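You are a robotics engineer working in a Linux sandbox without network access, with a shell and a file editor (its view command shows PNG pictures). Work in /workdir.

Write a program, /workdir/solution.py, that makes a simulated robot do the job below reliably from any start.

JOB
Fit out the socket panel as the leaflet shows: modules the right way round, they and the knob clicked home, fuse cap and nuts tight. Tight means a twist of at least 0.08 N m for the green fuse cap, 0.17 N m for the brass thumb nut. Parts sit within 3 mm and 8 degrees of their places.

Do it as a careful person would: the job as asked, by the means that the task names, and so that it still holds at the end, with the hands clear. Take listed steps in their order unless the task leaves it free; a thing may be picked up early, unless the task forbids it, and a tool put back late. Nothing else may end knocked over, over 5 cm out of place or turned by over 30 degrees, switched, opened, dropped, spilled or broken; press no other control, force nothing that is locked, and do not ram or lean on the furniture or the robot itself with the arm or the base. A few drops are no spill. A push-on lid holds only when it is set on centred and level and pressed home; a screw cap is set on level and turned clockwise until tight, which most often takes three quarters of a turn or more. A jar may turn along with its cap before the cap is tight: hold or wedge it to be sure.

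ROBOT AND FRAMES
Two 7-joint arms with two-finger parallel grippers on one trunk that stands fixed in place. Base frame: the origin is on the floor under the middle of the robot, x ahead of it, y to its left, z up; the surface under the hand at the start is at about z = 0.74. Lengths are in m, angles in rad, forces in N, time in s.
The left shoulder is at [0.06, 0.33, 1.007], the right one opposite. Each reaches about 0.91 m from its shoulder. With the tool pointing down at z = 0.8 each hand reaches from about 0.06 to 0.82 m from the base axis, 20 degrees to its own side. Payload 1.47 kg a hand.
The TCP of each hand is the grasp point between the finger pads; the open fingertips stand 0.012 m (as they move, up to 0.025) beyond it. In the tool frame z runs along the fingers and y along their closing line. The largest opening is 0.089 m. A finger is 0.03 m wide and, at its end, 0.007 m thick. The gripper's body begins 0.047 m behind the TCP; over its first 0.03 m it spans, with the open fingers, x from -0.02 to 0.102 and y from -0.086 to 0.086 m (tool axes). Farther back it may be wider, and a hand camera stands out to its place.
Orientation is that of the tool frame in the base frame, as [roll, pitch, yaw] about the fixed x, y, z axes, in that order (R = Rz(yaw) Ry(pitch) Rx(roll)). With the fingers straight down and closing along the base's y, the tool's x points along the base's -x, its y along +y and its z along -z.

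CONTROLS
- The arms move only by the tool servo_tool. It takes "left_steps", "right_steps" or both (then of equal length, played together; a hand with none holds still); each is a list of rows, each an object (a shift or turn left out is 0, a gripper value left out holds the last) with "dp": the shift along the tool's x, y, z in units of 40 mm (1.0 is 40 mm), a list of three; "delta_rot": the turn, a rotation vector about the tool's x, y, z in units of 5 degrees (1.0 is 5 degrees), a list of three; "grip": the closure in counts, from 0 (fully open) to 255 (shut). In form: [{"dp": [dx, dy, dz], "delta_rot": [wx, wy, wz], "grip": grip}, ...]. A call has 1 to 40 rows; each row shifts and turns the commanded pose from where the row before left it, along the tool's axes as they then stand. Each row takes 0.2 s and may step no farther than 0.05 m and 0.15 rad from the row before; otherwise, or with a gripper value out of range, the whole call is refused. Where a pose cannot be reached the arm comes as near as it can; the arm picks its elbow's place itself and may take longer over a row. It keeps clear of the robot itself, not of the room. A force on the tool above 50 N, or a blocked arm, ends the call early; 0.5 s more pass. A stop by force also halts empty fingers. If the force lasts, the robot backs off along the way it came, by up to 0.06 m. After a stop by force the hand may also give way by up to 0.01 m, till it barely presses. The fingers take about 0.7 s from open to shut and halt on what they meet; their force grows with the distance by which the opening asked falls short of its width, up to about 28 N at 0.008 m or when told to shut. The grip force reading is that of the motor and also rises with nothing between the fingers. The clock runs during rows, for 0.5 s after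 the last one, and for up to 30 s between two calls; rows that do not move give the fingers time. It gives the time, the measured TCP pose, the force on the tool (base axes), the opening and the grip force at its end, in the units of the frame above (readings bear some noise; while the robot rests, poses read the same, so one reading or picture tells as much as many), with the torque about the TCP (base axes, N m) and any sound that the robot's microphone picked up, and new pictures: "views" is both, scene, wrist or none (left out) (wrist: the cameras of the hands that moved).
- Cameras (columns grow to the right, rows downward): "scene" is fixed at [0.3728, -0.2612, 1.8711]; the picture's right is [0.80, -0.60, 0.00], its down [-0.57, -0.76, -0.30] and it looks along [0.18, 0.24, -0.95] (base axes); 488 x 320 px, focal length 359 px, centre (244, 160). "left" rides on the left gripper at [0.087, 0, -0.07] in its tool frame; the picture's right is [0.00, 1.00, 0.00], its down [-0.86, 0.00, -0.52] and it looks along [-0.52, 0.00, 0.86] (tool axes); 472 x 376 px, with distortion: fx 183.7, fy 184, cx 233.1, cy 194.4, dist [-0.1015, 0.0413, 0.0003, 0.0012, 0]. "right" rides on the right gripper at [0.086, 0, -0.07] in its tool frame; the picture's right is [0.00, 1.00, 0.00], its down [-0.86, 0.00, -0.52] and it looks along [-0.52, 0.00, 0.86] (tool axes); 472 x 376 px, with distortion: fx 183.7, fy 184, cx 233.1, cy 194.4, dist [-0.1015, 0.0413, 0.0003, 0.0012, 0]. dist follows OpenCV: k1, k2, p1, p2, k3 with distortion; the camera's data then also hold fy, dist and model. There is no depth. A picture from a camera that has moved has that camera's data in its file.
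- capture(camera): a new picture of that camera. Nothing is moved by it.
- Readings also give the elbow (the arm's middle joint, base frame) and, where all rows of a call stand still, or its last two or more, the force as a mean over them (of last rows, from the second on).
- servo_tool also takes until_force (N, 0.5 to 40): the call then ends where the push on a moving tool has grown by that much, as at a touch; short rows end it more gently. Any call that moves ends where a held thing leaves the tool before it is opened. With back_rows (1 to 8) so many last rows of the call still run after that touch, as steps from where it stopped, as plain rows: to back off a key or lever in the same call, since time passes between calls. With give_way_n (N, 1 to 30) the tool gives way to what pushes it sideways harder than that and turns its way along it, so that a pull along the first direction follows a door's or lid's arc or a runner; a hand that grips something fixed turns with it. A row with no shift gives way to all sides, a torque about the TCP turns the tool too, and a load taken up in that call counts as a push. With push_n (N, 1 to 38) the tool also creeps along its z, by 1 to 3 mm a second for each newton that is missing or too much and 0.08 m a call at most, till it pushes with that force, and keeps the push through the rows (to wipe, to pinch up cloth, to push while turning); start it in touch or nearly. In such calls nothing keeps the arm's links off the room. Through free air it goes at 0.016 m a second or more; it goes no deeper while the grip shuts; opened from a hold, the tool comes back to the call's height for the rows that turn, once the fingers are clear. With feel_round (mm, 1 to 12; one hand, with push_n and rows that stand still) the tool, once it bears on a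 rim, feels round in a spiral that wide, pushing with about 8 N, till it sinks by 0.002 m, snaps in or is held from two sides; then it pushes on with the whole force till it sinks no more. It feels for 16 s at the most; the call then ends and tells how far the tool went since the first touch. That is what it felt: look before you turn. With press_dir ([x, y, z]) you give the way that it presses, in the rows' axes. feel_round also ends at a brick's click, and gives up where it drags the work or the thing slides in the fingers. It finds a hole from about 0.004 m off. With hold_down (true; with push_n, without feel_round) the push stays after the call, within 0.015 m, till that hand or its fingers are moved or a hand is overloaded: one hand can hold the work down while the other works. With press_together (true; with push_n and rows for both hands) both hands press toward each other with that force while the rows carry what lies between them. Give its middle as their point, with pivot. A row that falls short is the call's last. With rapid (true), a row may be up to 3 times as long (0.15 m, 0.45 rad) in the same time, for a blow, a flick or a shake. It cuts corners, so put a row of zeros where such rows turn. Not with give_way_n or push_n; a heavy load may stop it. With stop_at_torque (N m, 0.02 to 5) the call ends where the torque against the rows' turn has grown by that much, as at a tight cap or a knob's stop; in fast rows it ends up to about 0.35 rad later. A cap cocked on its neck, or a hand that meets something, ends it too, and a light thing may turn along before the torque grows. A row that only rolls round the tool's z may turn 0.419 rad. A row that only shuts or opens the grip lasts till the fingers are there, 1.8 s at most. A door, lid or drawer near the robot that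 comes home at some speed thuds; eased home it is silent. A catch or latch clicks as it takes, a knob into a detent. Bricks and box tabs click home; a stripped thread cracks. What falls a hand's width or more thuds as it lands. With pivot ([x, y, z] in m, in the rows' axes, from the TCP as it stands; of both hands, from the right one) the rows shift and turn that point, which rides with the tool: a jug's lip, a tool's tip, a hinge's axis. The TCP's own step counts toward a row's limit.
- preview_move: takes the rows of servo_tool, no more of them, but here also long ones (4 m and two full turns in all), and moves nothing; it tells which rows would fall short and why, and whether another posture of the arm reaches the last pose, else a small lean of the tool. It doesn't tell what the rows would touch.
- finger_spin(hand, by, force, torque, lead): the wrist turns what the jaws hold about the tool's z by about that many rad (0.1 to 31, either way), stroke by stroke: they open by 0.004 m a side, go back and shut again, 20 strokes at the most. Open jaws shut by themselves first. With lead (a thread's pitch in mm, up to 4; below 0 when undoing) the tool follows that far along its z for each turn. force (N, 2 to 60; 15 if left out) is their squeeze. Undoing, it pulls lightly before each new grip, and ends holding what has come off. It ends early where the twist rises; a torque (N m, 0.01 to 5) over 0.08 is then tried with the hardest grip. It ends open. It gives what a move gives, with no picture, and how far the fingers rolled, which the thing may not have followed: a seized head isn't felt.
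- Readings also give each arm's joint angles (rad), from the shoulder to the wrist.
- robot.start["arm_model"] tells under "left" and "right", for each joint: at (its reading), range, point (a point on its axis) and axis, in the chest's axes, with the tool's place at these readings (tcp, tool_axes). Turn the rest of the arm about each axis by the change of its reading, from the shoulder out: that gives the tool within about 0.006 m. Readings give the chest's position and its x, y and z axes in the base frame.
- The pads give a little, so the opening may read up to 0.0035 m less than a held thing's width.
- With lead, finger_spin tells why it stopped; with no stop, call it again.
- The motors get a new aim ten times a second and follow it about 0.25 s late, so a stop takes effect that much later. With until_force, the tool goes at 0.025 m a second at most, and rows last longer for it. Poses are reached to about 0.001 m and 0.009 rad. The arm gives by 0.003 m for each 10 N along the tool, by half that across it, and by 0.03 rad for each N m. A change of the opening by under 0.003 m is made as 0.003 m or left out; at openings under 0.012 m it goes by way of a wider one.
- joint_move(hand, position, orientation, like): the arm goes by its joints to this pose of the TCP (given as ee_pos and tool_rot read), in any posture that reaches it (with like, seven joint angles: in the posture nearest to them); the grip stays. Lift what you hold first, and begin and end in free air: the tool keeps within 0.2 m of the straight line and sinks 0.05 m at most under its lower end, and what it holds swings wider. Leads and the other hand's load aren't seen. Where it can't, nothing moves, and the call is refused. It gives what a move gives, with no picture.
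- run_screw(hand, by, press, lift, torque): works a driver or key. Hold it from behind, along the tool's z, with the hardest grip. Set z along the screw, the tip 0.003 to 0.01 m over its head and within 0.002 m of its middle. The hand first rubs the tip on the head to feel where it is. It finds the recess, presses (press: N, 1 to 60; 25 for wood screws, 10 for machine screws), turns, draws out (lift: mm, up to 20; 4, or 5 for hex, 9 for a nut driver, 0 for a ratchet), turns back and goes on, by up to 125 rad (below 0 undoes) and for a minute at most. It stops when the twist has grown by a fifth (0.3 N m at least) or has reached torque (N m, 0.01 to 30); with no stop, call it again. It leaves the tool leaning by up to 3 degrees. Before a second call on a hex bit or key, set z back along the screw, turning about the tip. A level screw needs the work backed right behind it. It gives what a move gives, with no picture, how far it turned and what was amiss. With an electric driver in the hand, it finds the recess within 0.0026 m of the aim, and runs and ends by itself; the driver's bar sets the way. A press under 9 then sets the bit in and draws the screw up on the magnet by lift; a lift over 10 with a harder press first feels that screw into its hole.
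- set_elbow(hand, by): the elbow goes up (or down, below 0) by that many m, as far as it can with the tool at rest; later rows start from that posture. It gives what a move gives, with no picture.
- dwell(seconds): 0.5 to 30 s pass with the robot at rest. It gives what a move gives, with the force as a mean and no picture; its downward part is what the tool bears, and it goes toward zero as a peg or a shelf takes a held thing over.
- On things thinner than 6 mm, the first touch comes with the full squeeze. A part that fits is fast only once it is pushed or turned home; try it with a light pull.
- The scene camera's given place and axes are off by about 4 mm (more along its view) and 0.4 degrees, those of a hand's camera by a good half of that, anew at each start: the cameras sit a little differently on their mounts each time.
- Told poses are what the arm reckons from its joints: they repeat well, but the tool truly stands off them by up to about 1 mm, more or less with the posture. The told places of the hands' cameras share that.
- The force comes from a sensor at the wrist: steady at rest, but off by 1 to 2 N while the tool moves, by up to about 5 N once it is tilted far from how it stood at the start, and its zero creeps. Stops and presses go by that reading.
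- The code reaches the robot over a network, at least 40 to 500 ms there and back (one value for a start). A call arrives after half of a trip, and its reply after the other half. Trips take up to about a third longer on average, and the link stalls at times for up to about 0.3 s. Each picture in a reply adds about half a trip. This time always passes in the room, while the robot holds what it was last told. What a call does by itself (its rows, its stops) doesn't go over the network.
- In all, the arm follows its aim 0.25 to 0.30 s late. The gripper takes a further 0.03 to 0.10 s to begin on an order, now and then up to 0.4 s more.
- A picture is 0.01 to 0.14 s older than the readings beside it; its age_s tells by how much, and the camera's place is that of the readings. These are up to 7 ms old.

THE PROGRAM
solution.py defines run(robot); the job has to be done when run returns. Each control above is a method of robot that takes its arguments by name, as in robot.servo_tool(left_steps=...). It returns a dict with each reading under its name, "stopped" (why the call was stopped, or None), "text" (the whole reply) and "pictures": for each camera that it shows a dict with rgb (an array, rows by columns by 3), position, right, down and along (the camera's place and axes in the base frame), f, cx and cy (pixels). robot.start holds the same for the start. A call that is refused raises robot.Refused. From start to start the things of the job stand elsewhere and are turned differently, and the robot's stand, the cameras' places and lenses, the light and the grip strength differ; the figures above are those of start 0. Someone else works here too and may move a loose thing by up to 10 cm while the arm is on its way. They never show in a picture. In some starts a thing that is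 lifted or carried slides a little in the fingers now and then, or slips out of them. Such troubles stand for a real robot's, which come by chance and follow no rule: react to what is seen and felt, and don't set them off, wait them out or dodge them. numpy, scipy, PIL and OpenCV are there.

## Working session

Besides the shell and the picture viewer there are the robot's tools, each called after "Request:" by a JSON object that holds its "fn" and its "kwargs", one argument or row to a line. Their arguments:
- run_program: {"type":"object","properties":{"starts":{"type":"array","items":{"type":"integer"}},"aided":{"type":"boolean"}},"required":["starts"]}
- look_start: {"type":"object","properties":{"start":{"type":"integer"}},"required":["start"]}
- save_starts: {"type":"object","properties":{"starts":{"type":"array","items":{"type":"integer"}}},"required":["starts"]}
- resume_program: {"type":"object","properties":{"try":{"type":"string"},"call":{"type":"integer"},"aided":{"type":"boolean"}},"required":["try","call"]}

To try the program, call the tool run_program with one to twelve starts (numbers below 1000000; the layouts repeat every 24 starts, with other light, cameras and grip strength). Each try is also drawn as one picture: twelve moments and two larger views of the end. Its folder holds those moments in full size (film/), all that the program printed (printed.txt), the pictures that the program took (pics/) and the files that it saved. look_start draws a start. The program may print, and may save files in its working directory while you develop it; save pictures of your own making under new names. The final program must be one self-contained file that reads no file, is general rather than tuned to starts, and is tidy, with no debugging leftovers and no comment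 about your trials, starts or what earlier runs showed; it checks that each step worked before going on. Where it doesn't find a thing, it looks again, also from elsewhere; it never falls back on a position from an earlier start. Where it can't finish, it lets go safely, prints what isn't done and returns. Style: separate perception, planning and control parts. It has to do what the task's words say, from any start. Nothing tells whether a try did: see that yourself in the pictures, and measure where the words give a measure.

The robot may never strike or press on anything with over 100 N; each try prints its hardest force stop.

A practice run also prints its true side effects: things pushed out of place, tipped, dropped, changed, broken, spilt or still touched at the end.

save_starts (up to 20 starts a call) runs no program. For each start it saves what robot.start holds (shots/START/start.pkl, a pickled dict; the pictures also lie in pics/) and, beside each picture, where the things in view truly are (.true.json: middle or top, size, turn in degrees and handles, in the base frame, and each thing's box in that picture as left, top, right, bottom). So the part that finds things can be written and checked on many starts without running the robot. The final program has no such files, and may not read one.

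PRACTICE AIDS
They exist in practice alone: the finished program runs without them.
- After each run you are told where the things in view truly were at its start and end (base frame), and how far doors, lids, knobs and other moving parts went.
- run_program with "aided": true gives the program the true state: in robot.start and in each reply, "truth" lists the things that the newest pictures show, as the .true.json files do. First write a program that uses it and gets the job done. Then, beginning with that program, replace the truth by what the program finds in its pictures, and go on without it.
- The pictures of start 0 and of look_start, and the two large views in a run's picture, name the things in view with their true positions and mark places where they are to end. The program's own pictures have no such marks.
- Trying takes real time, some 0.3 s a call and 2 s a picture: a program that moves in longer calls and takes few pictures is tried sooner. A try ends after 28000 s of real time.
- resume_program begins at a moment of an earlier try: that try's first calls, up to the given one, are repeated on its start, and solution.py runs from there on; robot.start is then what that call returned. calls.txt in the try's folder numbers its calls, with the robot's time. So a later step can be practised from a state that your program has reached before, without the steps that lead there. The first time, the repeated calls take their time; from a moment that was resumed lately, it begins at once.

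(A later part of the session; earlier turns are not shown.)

View /workdir/v/nuts.png

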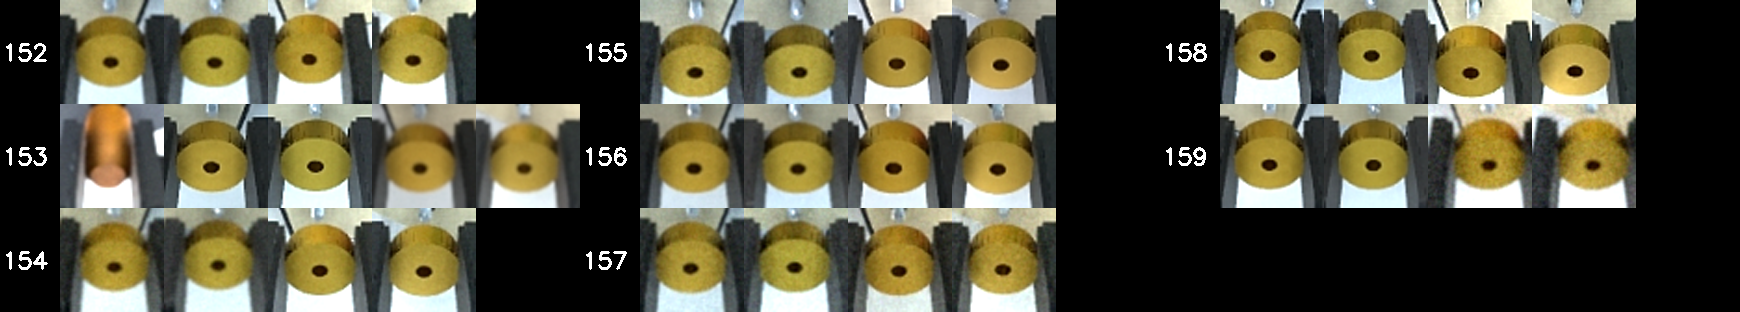

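View /workdir/v/ends_042.png

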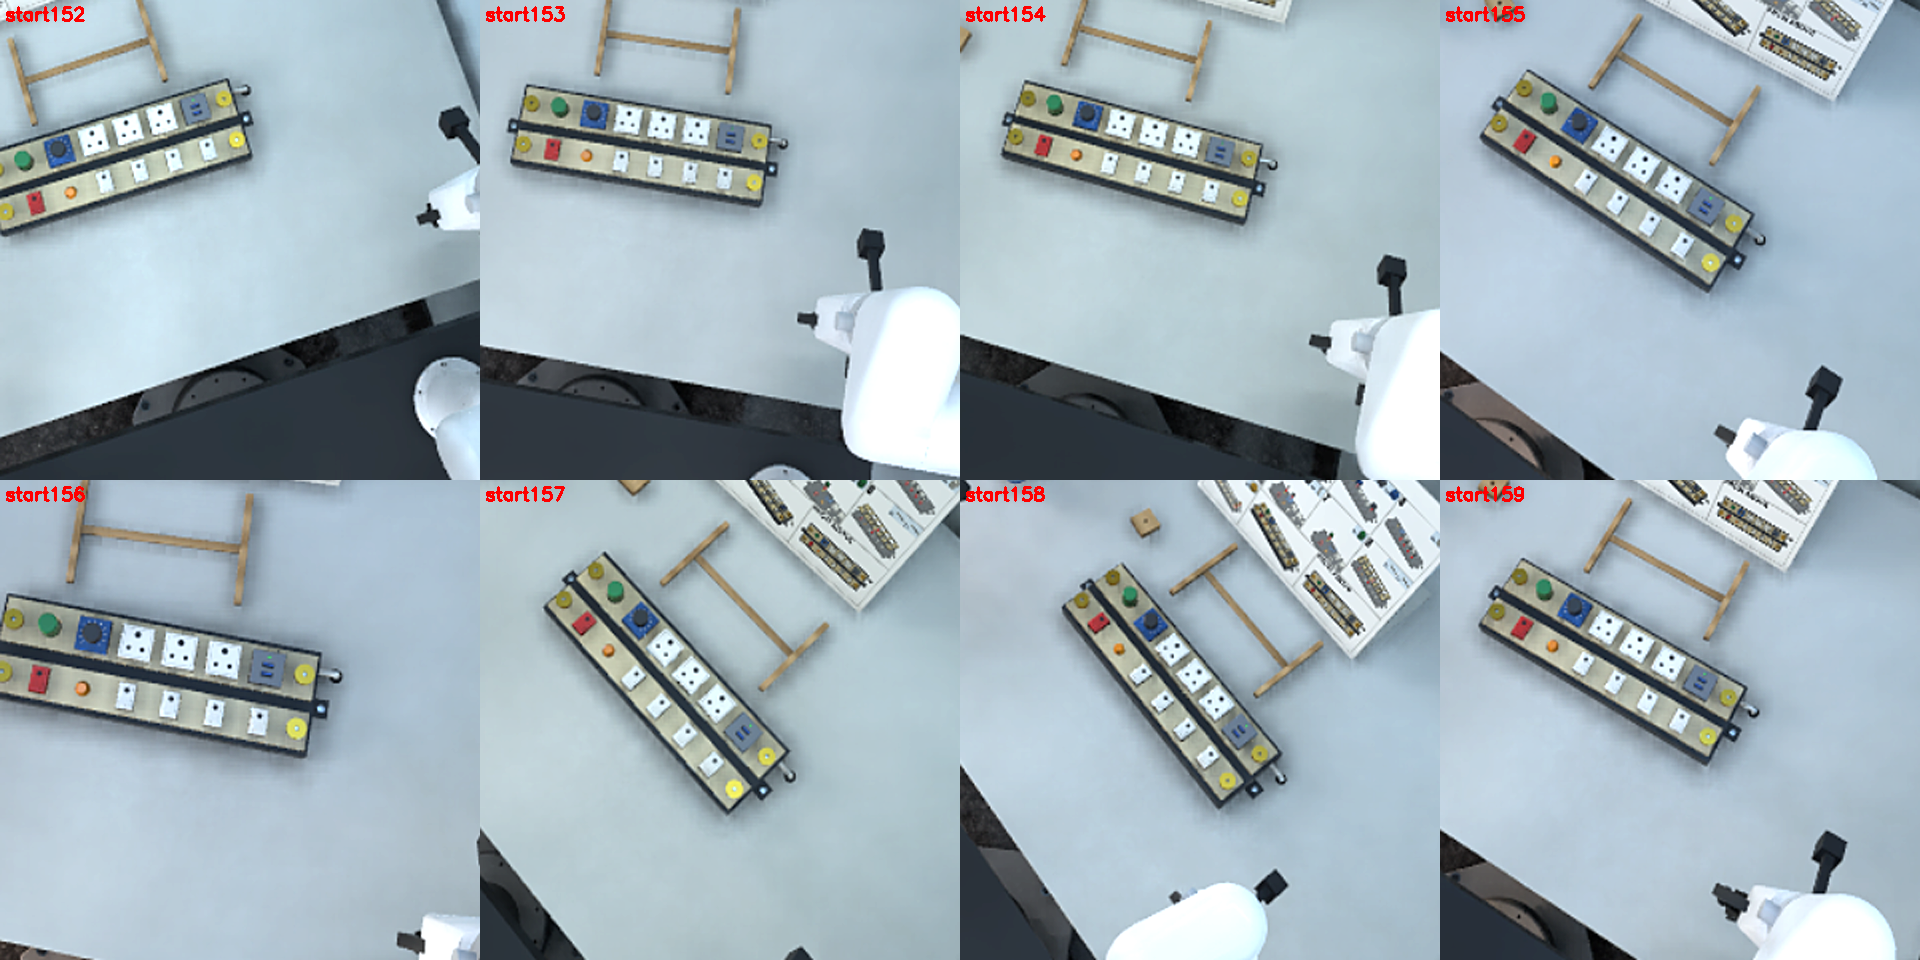

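Request:
{"fn": "run_program", "kwargs": {
  "starts": [160,161,162,163,164,165,166,167]
}}

```text
start 160: the program ran to its end; ended at 1909 s after 857 calls; force stops 0; side effects: none; picture: runs/043_start160/film.png
truly, at the start (base frame, m): white cartridge fuse middle [0.738, 0.206, 0.76], turned 80.0 degrees; narrow cover plate middle [0.695, -0.043, 0.756], turned -92.0 degrees; wide cover plate middle [0.775, -0.045, 0.756], turned -92.0 degrees; white socket module middle [0.465, -0.406, 0.756], turned -88.0 degrees; white socket module middle [0.42, -0.336, 0.756], turned -89.0 degrees; white socket module middle [0.537, -0.377, 0.756], turned -80.0 degrees; grey charger module middle [0.612, -0.45, 0.756], turned 108.0 degrees; blue timer module middle [0.677, -0.289, 0.761], turned -99.0 degrees; white switch module middle [0.397, 0.169, 0.757], turned -113.0 degrees; white switch module middle [0.521, 0.337, 0.751], turned -71.0 degrees; white switch module middle [0.487, 0.184, 0.751], turned 24.0 degrees; white switch module middle [0.525, 0.248, 0.757], turned -89.0 degrees; red switch module middle [0.673, 0.21, 0.757], turned -72.0 degrees; amber pilot light middle [0.874, 0.296, 0.749], turned -54.0 degrees; black timer knob middle [0.593, -0.537, 0.748], turned -110.0 degrees; green fuse cap middle [0.736, 0.301, 0.754], turned 72.0 degrees
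truly, at the end (base frame, m): narrow cover plate middle [0.529, -0.08, 0.774], turned -90.0 degrees; wide cover plate middle [0.595, -0.079, 0.774], turned -90.0 degrees; white socket module middle [0.596, -0.165, 0.77], turned -90.0 degrees; white socket module middle [0.596, -0.051, 0.77], turned -90.0 degrees; white socket module middle [0.596, -0.108, 0.77], turned -90.0 degrees; grey charger module middle [0.596, -0.222, 0.77], turned -90.0 degrees; blue timer module middle [0.596, 0.006, 0.775], turned -90.0 degrees; white switch module middle [0.529, -0.222, 0.772], turned -90.0 degrees; white switch module middle [0.529, -0.051, 0.771], turned -90.0 degrees; white switch module middle [0.529, -0.165, 0.771], turned -90.0 degrees; white switch module middle [0.529, -0.108, 0.771], turned -89.0 degrees; red switch module middle [0.529, 0.063, 0.771], turned -90.0 degrees; amber pilot light middle [0.529, 0.006, 0.771], turned -44.0 degrees; black timer knob middle [0.596, 0.006, 0.795], turned -66.0 degrees; green fuse cap middle [0.596, 0.063, 0.793], turned 49.0 degrees; brass thumb nut middle [0.529, -0.27, 0.784], turned 94.0 degrees
Trying again: the right arm was stopped (right hand): the held thing left the tool.
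Trying again: there is no clear way for the left arm.
The panel is fitted out.

start 161: the program ran to its end; ended at 1533 s after 807 calls; force stops 0; side effects: none; picture: runs/043_start161/film.png
truly, at the start (base frame, m): white cartridge fuse middle [0.782, 0.292, 0.76], turned 60.0 degrees; narrow cover plate middle [0.7, 0.02, 0.756], turned -90.0 degrees; wide cover plate middle [0.78, 0.02, 0.756], turned -90.0 degrees; white socket module middle [0.499, -0.269, 0.756], turned -75.0 degrees; white socket module middle [0.441, -0.334, 0.756], turned -86.0 degrees; white socket module middle [0.606, -0.31, 0.756], turned -86.0 degrees; grey charger module middle [0.557, -0.412, 0.756], turned 159.0 degrees; blue timer module middle [0.682, -0.311, 0.761], turned -69.0 degrees; white switch module middle [0.441, 0.205, 0.757], turned -121.0 degrees; white switch module middle [0.365, 0.38, 0.751], turned 60.0 degrees; white switch module middle [0.472, 0.324, 0.757], turned -107.0 degrees; white switch module middle [0.584, 0.314, 0.757], turned -67.0 degrees; red switch module middle [0.666, 0.303, 0.751], turned 66.0 degrees; amber pilot light middle [0.82, 0.403, 0.749], turned -169.0 degrees; black timer knob middle [0.704, -0.403, 0.748], turned -8.0 degrees; green fuse cap middle [0.76, 0.408, 0.754], turned 83.0 degrees
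truly, at the end (base frame, m): narrow cover plate middle [0.529, 0.02, 0.774], turned -90.0 degrees; wide cover plate middle [0.595, 0.021, 0.774], turned -90.0 degrees; white socket module middle [0.596, 0.049, 0.77], turned -90.0 degrees; white socket module middle [0.596, -0.008, 0.77], turned -90.0 degrees; white socket module middle [0.596, -0.065, 0.77], turned -90.0 degrees; grey charger module middle [0.596, -0.122, 0.77], turned -90.0 degrees; blue timer module middle [0.596, 0.106, 0.775], turned -90.0 degrees; white switch module middle [0.529, -0.122, 0.772], turned -90.0 degrees; white switch module middle [0.529, 0.049, 0.772], turned -90.0 degrees; white switch module middle [0.529, -0.065, 0.771], turned -90.0 degrees; white switch module middle [0.529, -0.008, 0.771], turned -90.0 degrees; red switch module middle [0.529, 0.163, 0.772], turned -90.0 degrees; amber pilot light middle [0.529, 0.106, 0.771], turned 77.0 degrees; black timer knob middle [0.604, 0.113, 0.799], turned 28.0 degrees; green fuse cap middle [0.596, 0.163, 0.793], turned 72.0 degrees; brass thumb nut middle [0.529, -0.17, 0.784], turned 93.0 degrees
Trying again: the fingers did not close on the charger as planned.
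The panel is fitted out.

start 162: the program ran to its end; ended at 1741 s after 842 calls; force stops 0; side effects: none; picture: runs/043_start162/film.png
truly, at the start (base frame, m): white cartridge fuse middle [0.732, 0.301, 0.76], turned 85.0 degrees; narrow cover plate middle [0.692, -0.003, 0.756], turned -89.0 degrees; wide cover plate middle [0.772, -0.001, 0.756], turned -89.0 degrees; white socket module middle [0.512, -0.262, 0.756], turned -75.0 degrees; white socket module middle [0.55, -0.332, 0.756], turned -90.0 degrees; white socket module middle [0.631, -0.276, 0.756], turned -109.0 degrees; grey charger module middle [0.584, -0.42, 0.756], turned 6.0 degrees; blue timer module middle [0.701, -0.308, 0.761], turned -72.0 degrees; white switch module middle [0.524, 0.28, 0.757], turned -114.0 degrees; white switch module middle [0.45, 0.311, 0.757], turned -84.0 degrees; white switch module middle [0.586, 0.276, 0.757], turned -109.0 degrees; white switch module middle [0.574, 0.37, 0.757], turned -104.0 degrees; red switch module middle [0.646, 0.303, 0.751], turned -36.0 degrees; amber pilot light middle [0.809, 0.3, 0.749], turned -80.0 degrees; black timer knob middle [0.728, -0.422, 0.748], turned -100.0 degrees; green fuse cap middle [0.655, 0.46, 0.754], turned 7.0 degrees
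truly, at the end (base frame, m): narrow cover plate middle [0.529, 0.02, 0.774], turned -90.0 degrees; wide cover plate middle [0.596, 0.02, 0.774], turned -90.0 degrees; white socket module middle [0.596, 0.048, 0.77], turned -90.0 degrees; white socket module middle [0.596, -0.066, 0.77], turned -90.0 degrees; white socket module middle [0.596, -0.009, 0.77], turned -90.0 degrees; grey charger module middle [0.596, -0.123, 0.77], turned -90.0 degrees; blue timer module middle [0.596, 0.105, 0.775], turned -90.0 degrees; white switch module middle [0.529, -0.122, 0.771], turned -90.0 degrees; white switch module middle [0.529, -0.065, 0.771], turned -90.0 degrees; white switch module middle [0.529, -0.008, 0.771], turned -90.0 degrees; white switch module middle [0.529, 0.049, 0.771], turned -90.0 degrees; red switch module middle [0.529, 0.162, 0.772], turned -91.0 degrees; amber pilot light middle [0.529, 0.106, 0.771], turned -47.0 degrees; black timer knob middle [0.596, 0.105, 0.795], turned -40.0 degrees; green fuse cap middle [0.596, 0.163, 0.793], turned -136.0 degrees; brass thumb nut middle [0.529, -0.17, 0.784], turned 89.0 degrees
Trying again: the right arm was stopped in row 1 (right hand): the held thing left the tool.
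The panel is fitted out.

start 163: the program ran to its end; ended at 1632 s after 942 calls; force stops 0; side effects: none; picture: runs/043_start163/film.png
truly, at the start (base frame, m): narrow cover plate middle [0.721, 0.039, 0.756], turned -90.0 degrees; wide cover plate middle [0.801, 0.039, 0.756], turned -90.0 degrees; white socket module middle [0.445, -0.224, 0.756], turned -97.0 degrees; white socket module middle [0.437, -0.345, 0.756], turned -113.0 degrees; white socket module middle [0.564, -0.274, 0.756], turned -56.0 degrees; grey charger module middle [0.52, -0.445, 0.756], turned 39.0 degrees; blue timer module middle [0.675, -0.227, 0.761], turned -43.0 degrees; white switch module middle [0.514, 0.322, 0.757], turned -76.0 degrees; white switch module middle [0.425, 0.317, 0.751], turned 0.0 degrees; white switch module middle [0.573, 0.306, 0.757], turned -113.0 degrees; white switch module middle [0.569, 0.402, 0.757], turned -115.0 degrees; red switch module middle [0.711, 0.291, 0.757], turned -74.0 degrees; amber pilot light middle [0.641, 0.291, 0.749], turned -147.0 degrees; black timer knob middle [0.682, -0.302, 0.748], turned -136.0 degrees; green fuse cap middle [0.713, 0.36, 0.754], turned 90.0 degrees; brass thumb nut middle [0.782, -0.214, 0.746], turned 104.0 degrees
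truly, at the end (base frame, m): narrow cover plate middle [0.529, 0.02, 0.774], turned -90.0 degrees; wide cover plate middle [0.596, 0.02, 0.774], turned -90.0 degrees; white socket module middle [0.596, 0.049, 0.77], turned -90.0 degrees; white socket module middle [0.596, -0.065, 0.77], turned -90.0 degrees; white socket module middle [0.596, -0.008, 0.77], turned -89.0 degrees; grey charger module middle [0.596, -0.122, 0.77], turned -90.0 degrees; blue timer module middle [0.596, 0.106, 0.775], turned -90.0 degrees; white switch module middle [0.529, -0.065, 0.771], turned -90.0 degrees; white switch module middle [0.529, -0.122, 0.771], turned -90.0 degrees; white switch module middle [0.529, -0.008, 0.771], turned -90.0 degrees; white switch module middle [0.529, 0.049, 0.771], turned -90.0 degrees; red switch module middle [0.529, 0.163, 0.771], turned -90.0 degrees; amber pilot light middle [0.529, 0.106, 0.771], turned 90.0 degrees; black timer knob middle [0.596, 0.106, 0.795], turned -90.0 degrees; green fuse cap middle [0.596, 0.163, 0.793], turned 74.0 degrees; brass thumb nut middle [0.596, -0.17, 0.784], turned 162.0 degrees
Trying again: the fuse cap is not where it was.
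Trying again: the right arm was stopped (right hand): the held thing left the tool.
Trying again: the left arm was stopped (left hand): the held thing left the tool.
Trying again: the left arm was stopped (left hand): the held thing left the tool.
The panel is fitted out.

start 164: the program ran to its end; ended at 1550 s after 873 calls; force stops 0; side effects: none; picture: runs/043_start164/film.png
truly, at the start (base frame, m): white cartridge fuse middle [0.776, 0.325, 0.76], turned 107.0 degrees; narrow cover plate middle [0.7, 0.07, 0.756], turned -90.0 degrees; wide cover plate middle [0.78, 0.07, 0.756], turned -90.0 degrees; white socket module middle [0.426, -0.103, 0.756], turned -90.0 degrees; white socket module middle [0.566, -0.343, 0.756], turned -111.0 degrees; white socket module middle [0.559, -0.207, 0.756], turned -65.0 degrees; grey charger module middle [0.46, -0.275, 0.756], turned -73.0 degrees; blue timer module middle [0.673, -0.271, 0.761], turned -94.0 degrees; white switch module middle [0.422, 0.275, 0.757], turned -112.0 degrees; white switch module middle [0.519, 0.36, 0.751], turned -24.0 degrees; white switch module middle [0.589, 0.343, 0.757], turned -76.0 degrees; white switch module middle [0.714, 0.332, 0.757], turned -64.0 degrees; red switch module middle [0.655, 0.316, 0.751], turned 78.0 degrees; amber pilot light middle [0.649, 0.477, 0.749], turned 14.0 degrees; black timer knob middle [0.682, -0.393, 0.748], turned 20.0 degrees; green fuse cap middle [0.826, 0.439, 0.754], turned -73.0 degrees
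truly, at the end (base frame, m): narrow cover plate middle [0.529, 0.07, 0.774], turned -90.0 degrees; wide cover plate middle [0.596, 0.07, 0.774], turned -90.0 degrees; white socket module middle [0.596, 0.099, 0.77], turned -90.0 degrees; white socket module middle [0.596, -0.015, 0.77], turned -90.0 degrees; white socket module middle [0.596, 0.042, 0.77], turned -90.0 degrees; grey charger module middle [0.596, -0.072, 0.77], turned -90.0 degrees; blue timer module middle [0.596, 0.156, 0.775], turned -90.0 degrees; white switch module middle [0.529, -0.072, 0.771], turned -90.0 degrees; white switch module middle [0.529, -0.015, 0.771], turned -89.0 degrees; white switch module middle [0.529, 0.042, 0.771], turned -90.0 degrees; white switch module middle [0.529, 0.099, 0.771], turned -90.0 degrees; red switch module middle [0.529, 0.213, 0.771], turned -89.0 degrees; amber pilot light middle [0.529, 0.156, 0.771], turned -29.0 degrees; black timer knob middle [0.596, 0.156, 0.795], turned 94.0 degrees; green fuse cap middle [0.596, 0.213, 0.793], turned -50.0 degrees; brass thumb nut middle [0.596, -0.12, 0.784], turned 62.0 degrees
Trying again: the socket is not where it was.
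The panel is fitted out.

start 165: the program ran to its end; ended at 1384 s after 725 calls; force stops 0; side effects: none; picture: runs/043_start165/film.png
truly, at the start (base frame, m): white cartridge fuse middle [0.659, 0.378, 0.76], turned 113.0 degrees; narrow cover plate middle [0.69, 0.013, 0.756], turned -88.0 degrees; wide cover plate middle [0.77, 0.016, 0.756], turned -88.0 degrees; white socket module middle [0.462, -0.259, 0.756], turned -111.0 degrees; white socket module middle [0.415, -0.405, 0.756], turned 1.0 degrees; white socket module middle [0.555, -0.27, 0.756], turned -65.0 degrees; grey charger module middle [0.534, -0.475, 0.756], turned 86.0 degrees; blue timer module middle [0.673, -0.28, 0.761], turned 97.0 degrees; white switch module middle [0.431, 0.217, 0.757], turned -57.0 degrees; white switch module middle [0.522, 0.383, 0.757], turned -101.0 degrees; white switch module middle [0.494, 0.279, 0.757], turned -92.0 degrees; white switch module middle [0.553, 0.33, 0.757], turned -110.0 degrees; red switch module middle [0.656, 0.308, 0.757], turned -87.0 degrees; amber pilot light middle [0.711, 0.274, 0.749], turned -62.0 degrees; black timer knob middle [0.539, -0.423, 0.748], turned 171.0 degrees; green fuse cap middle [0.789, 0.472, 0.754], turned 157.0 degrees
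truly, at the end (base frame, m): narrow cover plate middle [0.529, 0.02, 0.774], turned -90.0 degrees; wide cover plate middle [0.596, 0.02, 0.774], turned -90.0 degrees; white socket module middle [0.596, 0.049, 0.77], turned -90.0 degrees; white socket module middle [0.596, -0.065, 0.77], turned -90.0 degrees; white socket module middle [0.596, -0.008, 0.77], turned -90.0 degrees; grey charger module middle [0.596, -0.122, 0.77], turned -90.0 degrees; blue timer module middle [0.596, 0.106, 0.775], turned -90.0 degrees; white switch module middle [0.529, -0.122, 0.771], turned -90.0 degrees; white switch module middle [0.529, 0.049, 0.772], turned -90.0 degrees; white switch module middle [0.529, -0.065, 0.772], turned -90.0 degrees; white switch module middle [0.529, -0.008, 0.771], turned -90.0 degrees; red switch module middle [0.529, 0.163, 0.771], turned -90.0 degrees; amber pilot light middle [0.529, 0.106, 0.771], turned 90.0 degrees; black timer knob middle [0.596, 0.106, 0.795], turned -130.0 degrees; green fuse cap middle [0.596, 0.163, 0.793], turned 134.0 degrees; brass thumb nut middle [0.529, -0.17, 0.784], turned -7.0 degrees
The panel is fitted out.

start 166: the program ran to its end; ended at 1597 s after 838 calls; force stops 0; side effects: none; picture: runs/043_start166/film.png
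truly, at the start (base frame, m): narrow cover plate middle [0.69, 0.058, 0.756], turned -86.0 degrees; wide cover plate middle [0.77, 0.064, 0.756], turned -86.0 degrees; white socket module middle [0.405, -0.166, 0.756], turned -87.0 degrees; white socket module middle [0.624, -0.294, 0.756], turned -91.0 degrees; white socket module middle [0.496, -0.246, 0.756], turned -71.0 degrees; grey charger module middle [0.604, -0.355, 0.756], turned 11.0 degrees; blue timer module middle [0.674, -0.218, 0.761], turned -102.0 degrees; white switch module middle [0.457, 0.255, 0.757], turned -106.0 degrees; white switch module middle [0.392, 0.375, 0.757], turned -56.0 degrees; white switch module middle [0.508, 0.351, 0.751], turned -167.0 degrees; white switch module middle [0.502, 0.434, 0.757], turned -74.0 degrees; red switch module middle [0.659, 0.337, 0.751], turned 114.0 degrees; amber pilot light middle [0.398, 0.108, 0.749], turned -75.0 degrees; black timer knob middle [0.582, -0.234, 0.748], turned 172.0 degrees; green fuse cap middle [0.718, 0.469, 0.754], turned 88.0 degrees; brass thumb nut middle [0.731, -0.227, 0.746], turned 64.0 degrees
truly, at the end (base frame, m): narrow cover plate middle [0.528, 0.07, 0.774], turned -90.0 degrees; wide cover plate middle [0.596, 0.07, 0.774], turned -90.0 degrees; white socket module middle [0.596, 0.099, 0.77], turned -90.0 degrees; white socket module middle [0.596, -0.015, 0.77], turned -91.0 degrees; white socket module middle [0.596, 0.042, 0.77], turned -90.0 degrees; grey charger module middle [0.596, -0.072, 0.77], turned -90.0 degrees; blue timer module middle [0.596, 0.156, 0.775], turned -90.0 degrees; white switch module middle [0.529, -0.072, 0.771], turned -90.0 degrees; white switch module middle [0.529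, 0.042, 0.771], turned -89.0 degrees; white switch module middle [0.529, -0.015, 0.772], turned -90.0 degrees; white switch module middle [0.529, 0.099, 0.771], turned -89.0 degrees; red switch module middle [0.529, 0.213, 0.771], turned -90.0 degrees; amber pilot light middle [0.529, 0.156, 0.771], turned 105.0 degrees; black timer knob middle [0.595, 0.156, 0.795], turned -125.0 degrees; green fuse cap middle [0.596, 0.213, 0.793], turned 109.0 degrees; brass thumb nut middle [0.529, -0.12, 0.784], turned 69.0 degrees
Trying again: the timer knob is not where it was.
The panel is fitted out.

start 167: the program ran to its end; ended at 1461 s after 771 calls; force stops 0; side effects: none; picture: runs/043_start167/film.png
truly, at the start (base frame, m): narrow cover plate middle [0.694, -0.071, 0.756], turned -87.0 degrees; wide cover plate middle [0.774, -0.066, 0.756], turned -87.0 degrees; white socket module middle [0.423, -0.334, 0.756], turned -111.0 degrees; white socket module middle [0.453, -0.412, 0.756], turned 81.0 degrees; white socket module middle [0.532, -0.355, 0.756], turned -116.0 degrees; grey charger module middle [0.609, -0.455, 0.756], turned -87.0 degrees; blue timer module middle [0.68, -0.359, 0.761], turned -16.0 degrees; white switch module middle [0.42, 0.158, 0.757], turned -115.0 degrees; white switch module middle [0.37, 0.235, 0.751], turned 36.0 degrees; white switch module middle [0.507, 0.235, 0.757], turned -69.0 degrees; white switch module middle [0.622, 0.194, 0.757], turned -80.0 degrees; red switch module middle [0.673, 0.169, 0.757], turned -77.0 degrees; amber pilot light middle [0.737, 0.224, 0.749], turned -168.0 degrees; black timer knob middle [0.751, -0.415, 0.748], turned 78.0 degrees; green fuse cap middle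 [0.754, 0.29, 0.754], turned -141.0 degrees; brass thumb nut middle [0.765, -0.358, 0.746], turned 94.0 degrees
truly, at the end (base frame, m): narrow cover plate middle [0.53, -0.08, 0.774], turned -90.0 degrees; wide cover plate middle [0.596, -0.079, 0.774], turned -90.0 degrees; white socket module middle [0.596, -0.051, 0.77], turned -90.0 degrees; white socket module middle [0.596, -0.165, 0.77], turned -90.0 degrees; white socket module middle [0.596, -0.108, 0.77], turned -90.0 degrees; grey charger module middle [0.596, -0.222, 0.77], turned -90.0 degrees; blue timer module middle [0.596, 0.006, 0.775], turned -90.0 degrees; white switch module middle [0.529, -0.222, 0.771], turned -90.0 degrees; white switch module middle [0.529, -0.165, 0.771], turned -91.0 degrees; white switch module middle [0.529, -0.108, 0.772], turned -90.0 degrees; white switch module middle [0.529, -0.051, 0.771], turned -90.0 degrees; red switch module middle [0.529, 0.063, 0.772], turned -91.0 degrees; amber pilot light middle [0.529, 0.006, 0.771], turned 77.0 degrees; black timer knob middle [0.596, 0.006, 0.795], turned 106.0 degrees; green fuse cap middle [0.596, 0.063, 0.793], turned -162.0 degrees; brass thumb nut middle [0.529, 0.11, 0.784], turned 125.0 degrees
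The panel is fitted out.
```

```bash
cd /workdir; wc -l src/*.py; ls runs/043_start161 runs/043_start161/pics | head -30; ls runs/043_start161/pics | wc -l; grep -n -i knob src/*.py
```

```text
   196 src/10_head.py
   145 src/15_things.py
    40 src/17_hand.py
   227 src/20_view.py
    92 src/25_panel.py
   396 src/27_parts.py
   155 src/29_bench.py
   490 src/30_plan.py
   166 src/40_control.py
   474 src/50_job.py
  2381 total
runs/043_start161:
calls.txt
film
film.png
pics
printed.txt
solution.py

runs/043_start161/pics:
000_left.json
000_left.png
000_right.json
000_right.png
000_scene.json
000_scene.png
010_left.json
010_left.png
012_left.json
012_left.png
015_left.json
015_left.png
017_left.json
017_left.png
020_left.json
020_left.png
022_left.json
022_left.png
025_left.json
025_left.png
027_left.json
156
src/15_things.py:63:KNOB = Kind("timer knob", [cylinder(24, 0, 16)], (0.26, 0.28, 0.32), 3, round=True, bore=7)
src/15_things.py:140:           + [Seat(KNOB, WIDE_ROW, COLUMNS[1], 47, 56, 6, "click"),
src/50_job.py:7:PARTS = {SOCKET: 3, CHARGER: 1, TIMER: 1, WHITE_SWITCH: 4, RED_SWITCH: 1, PILOT: 1, KNOB: 1, FUSE_STAND: 1,
```

View /workdir/runs/043_start161/film.png

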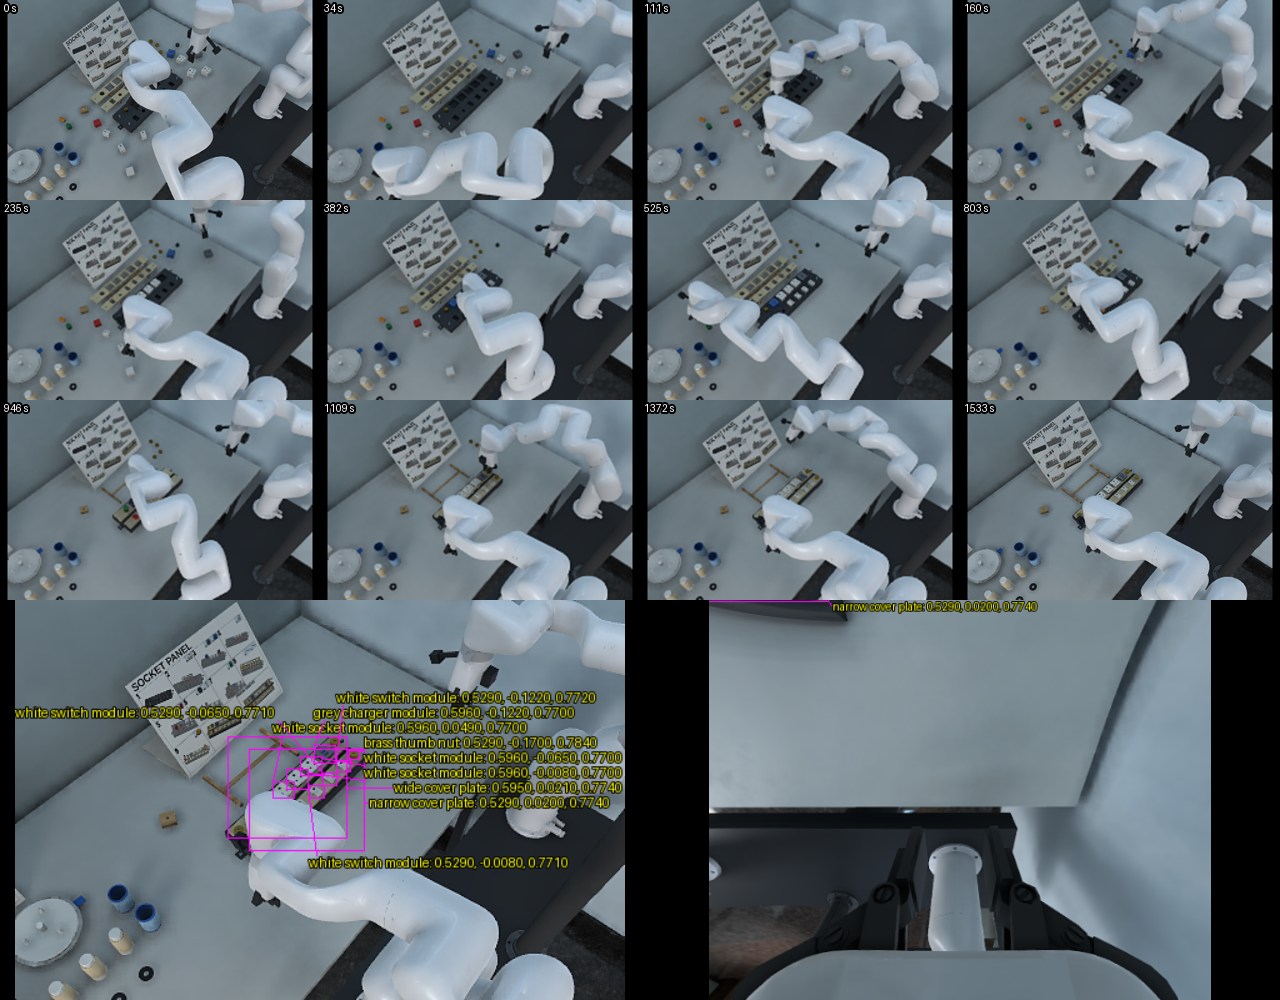

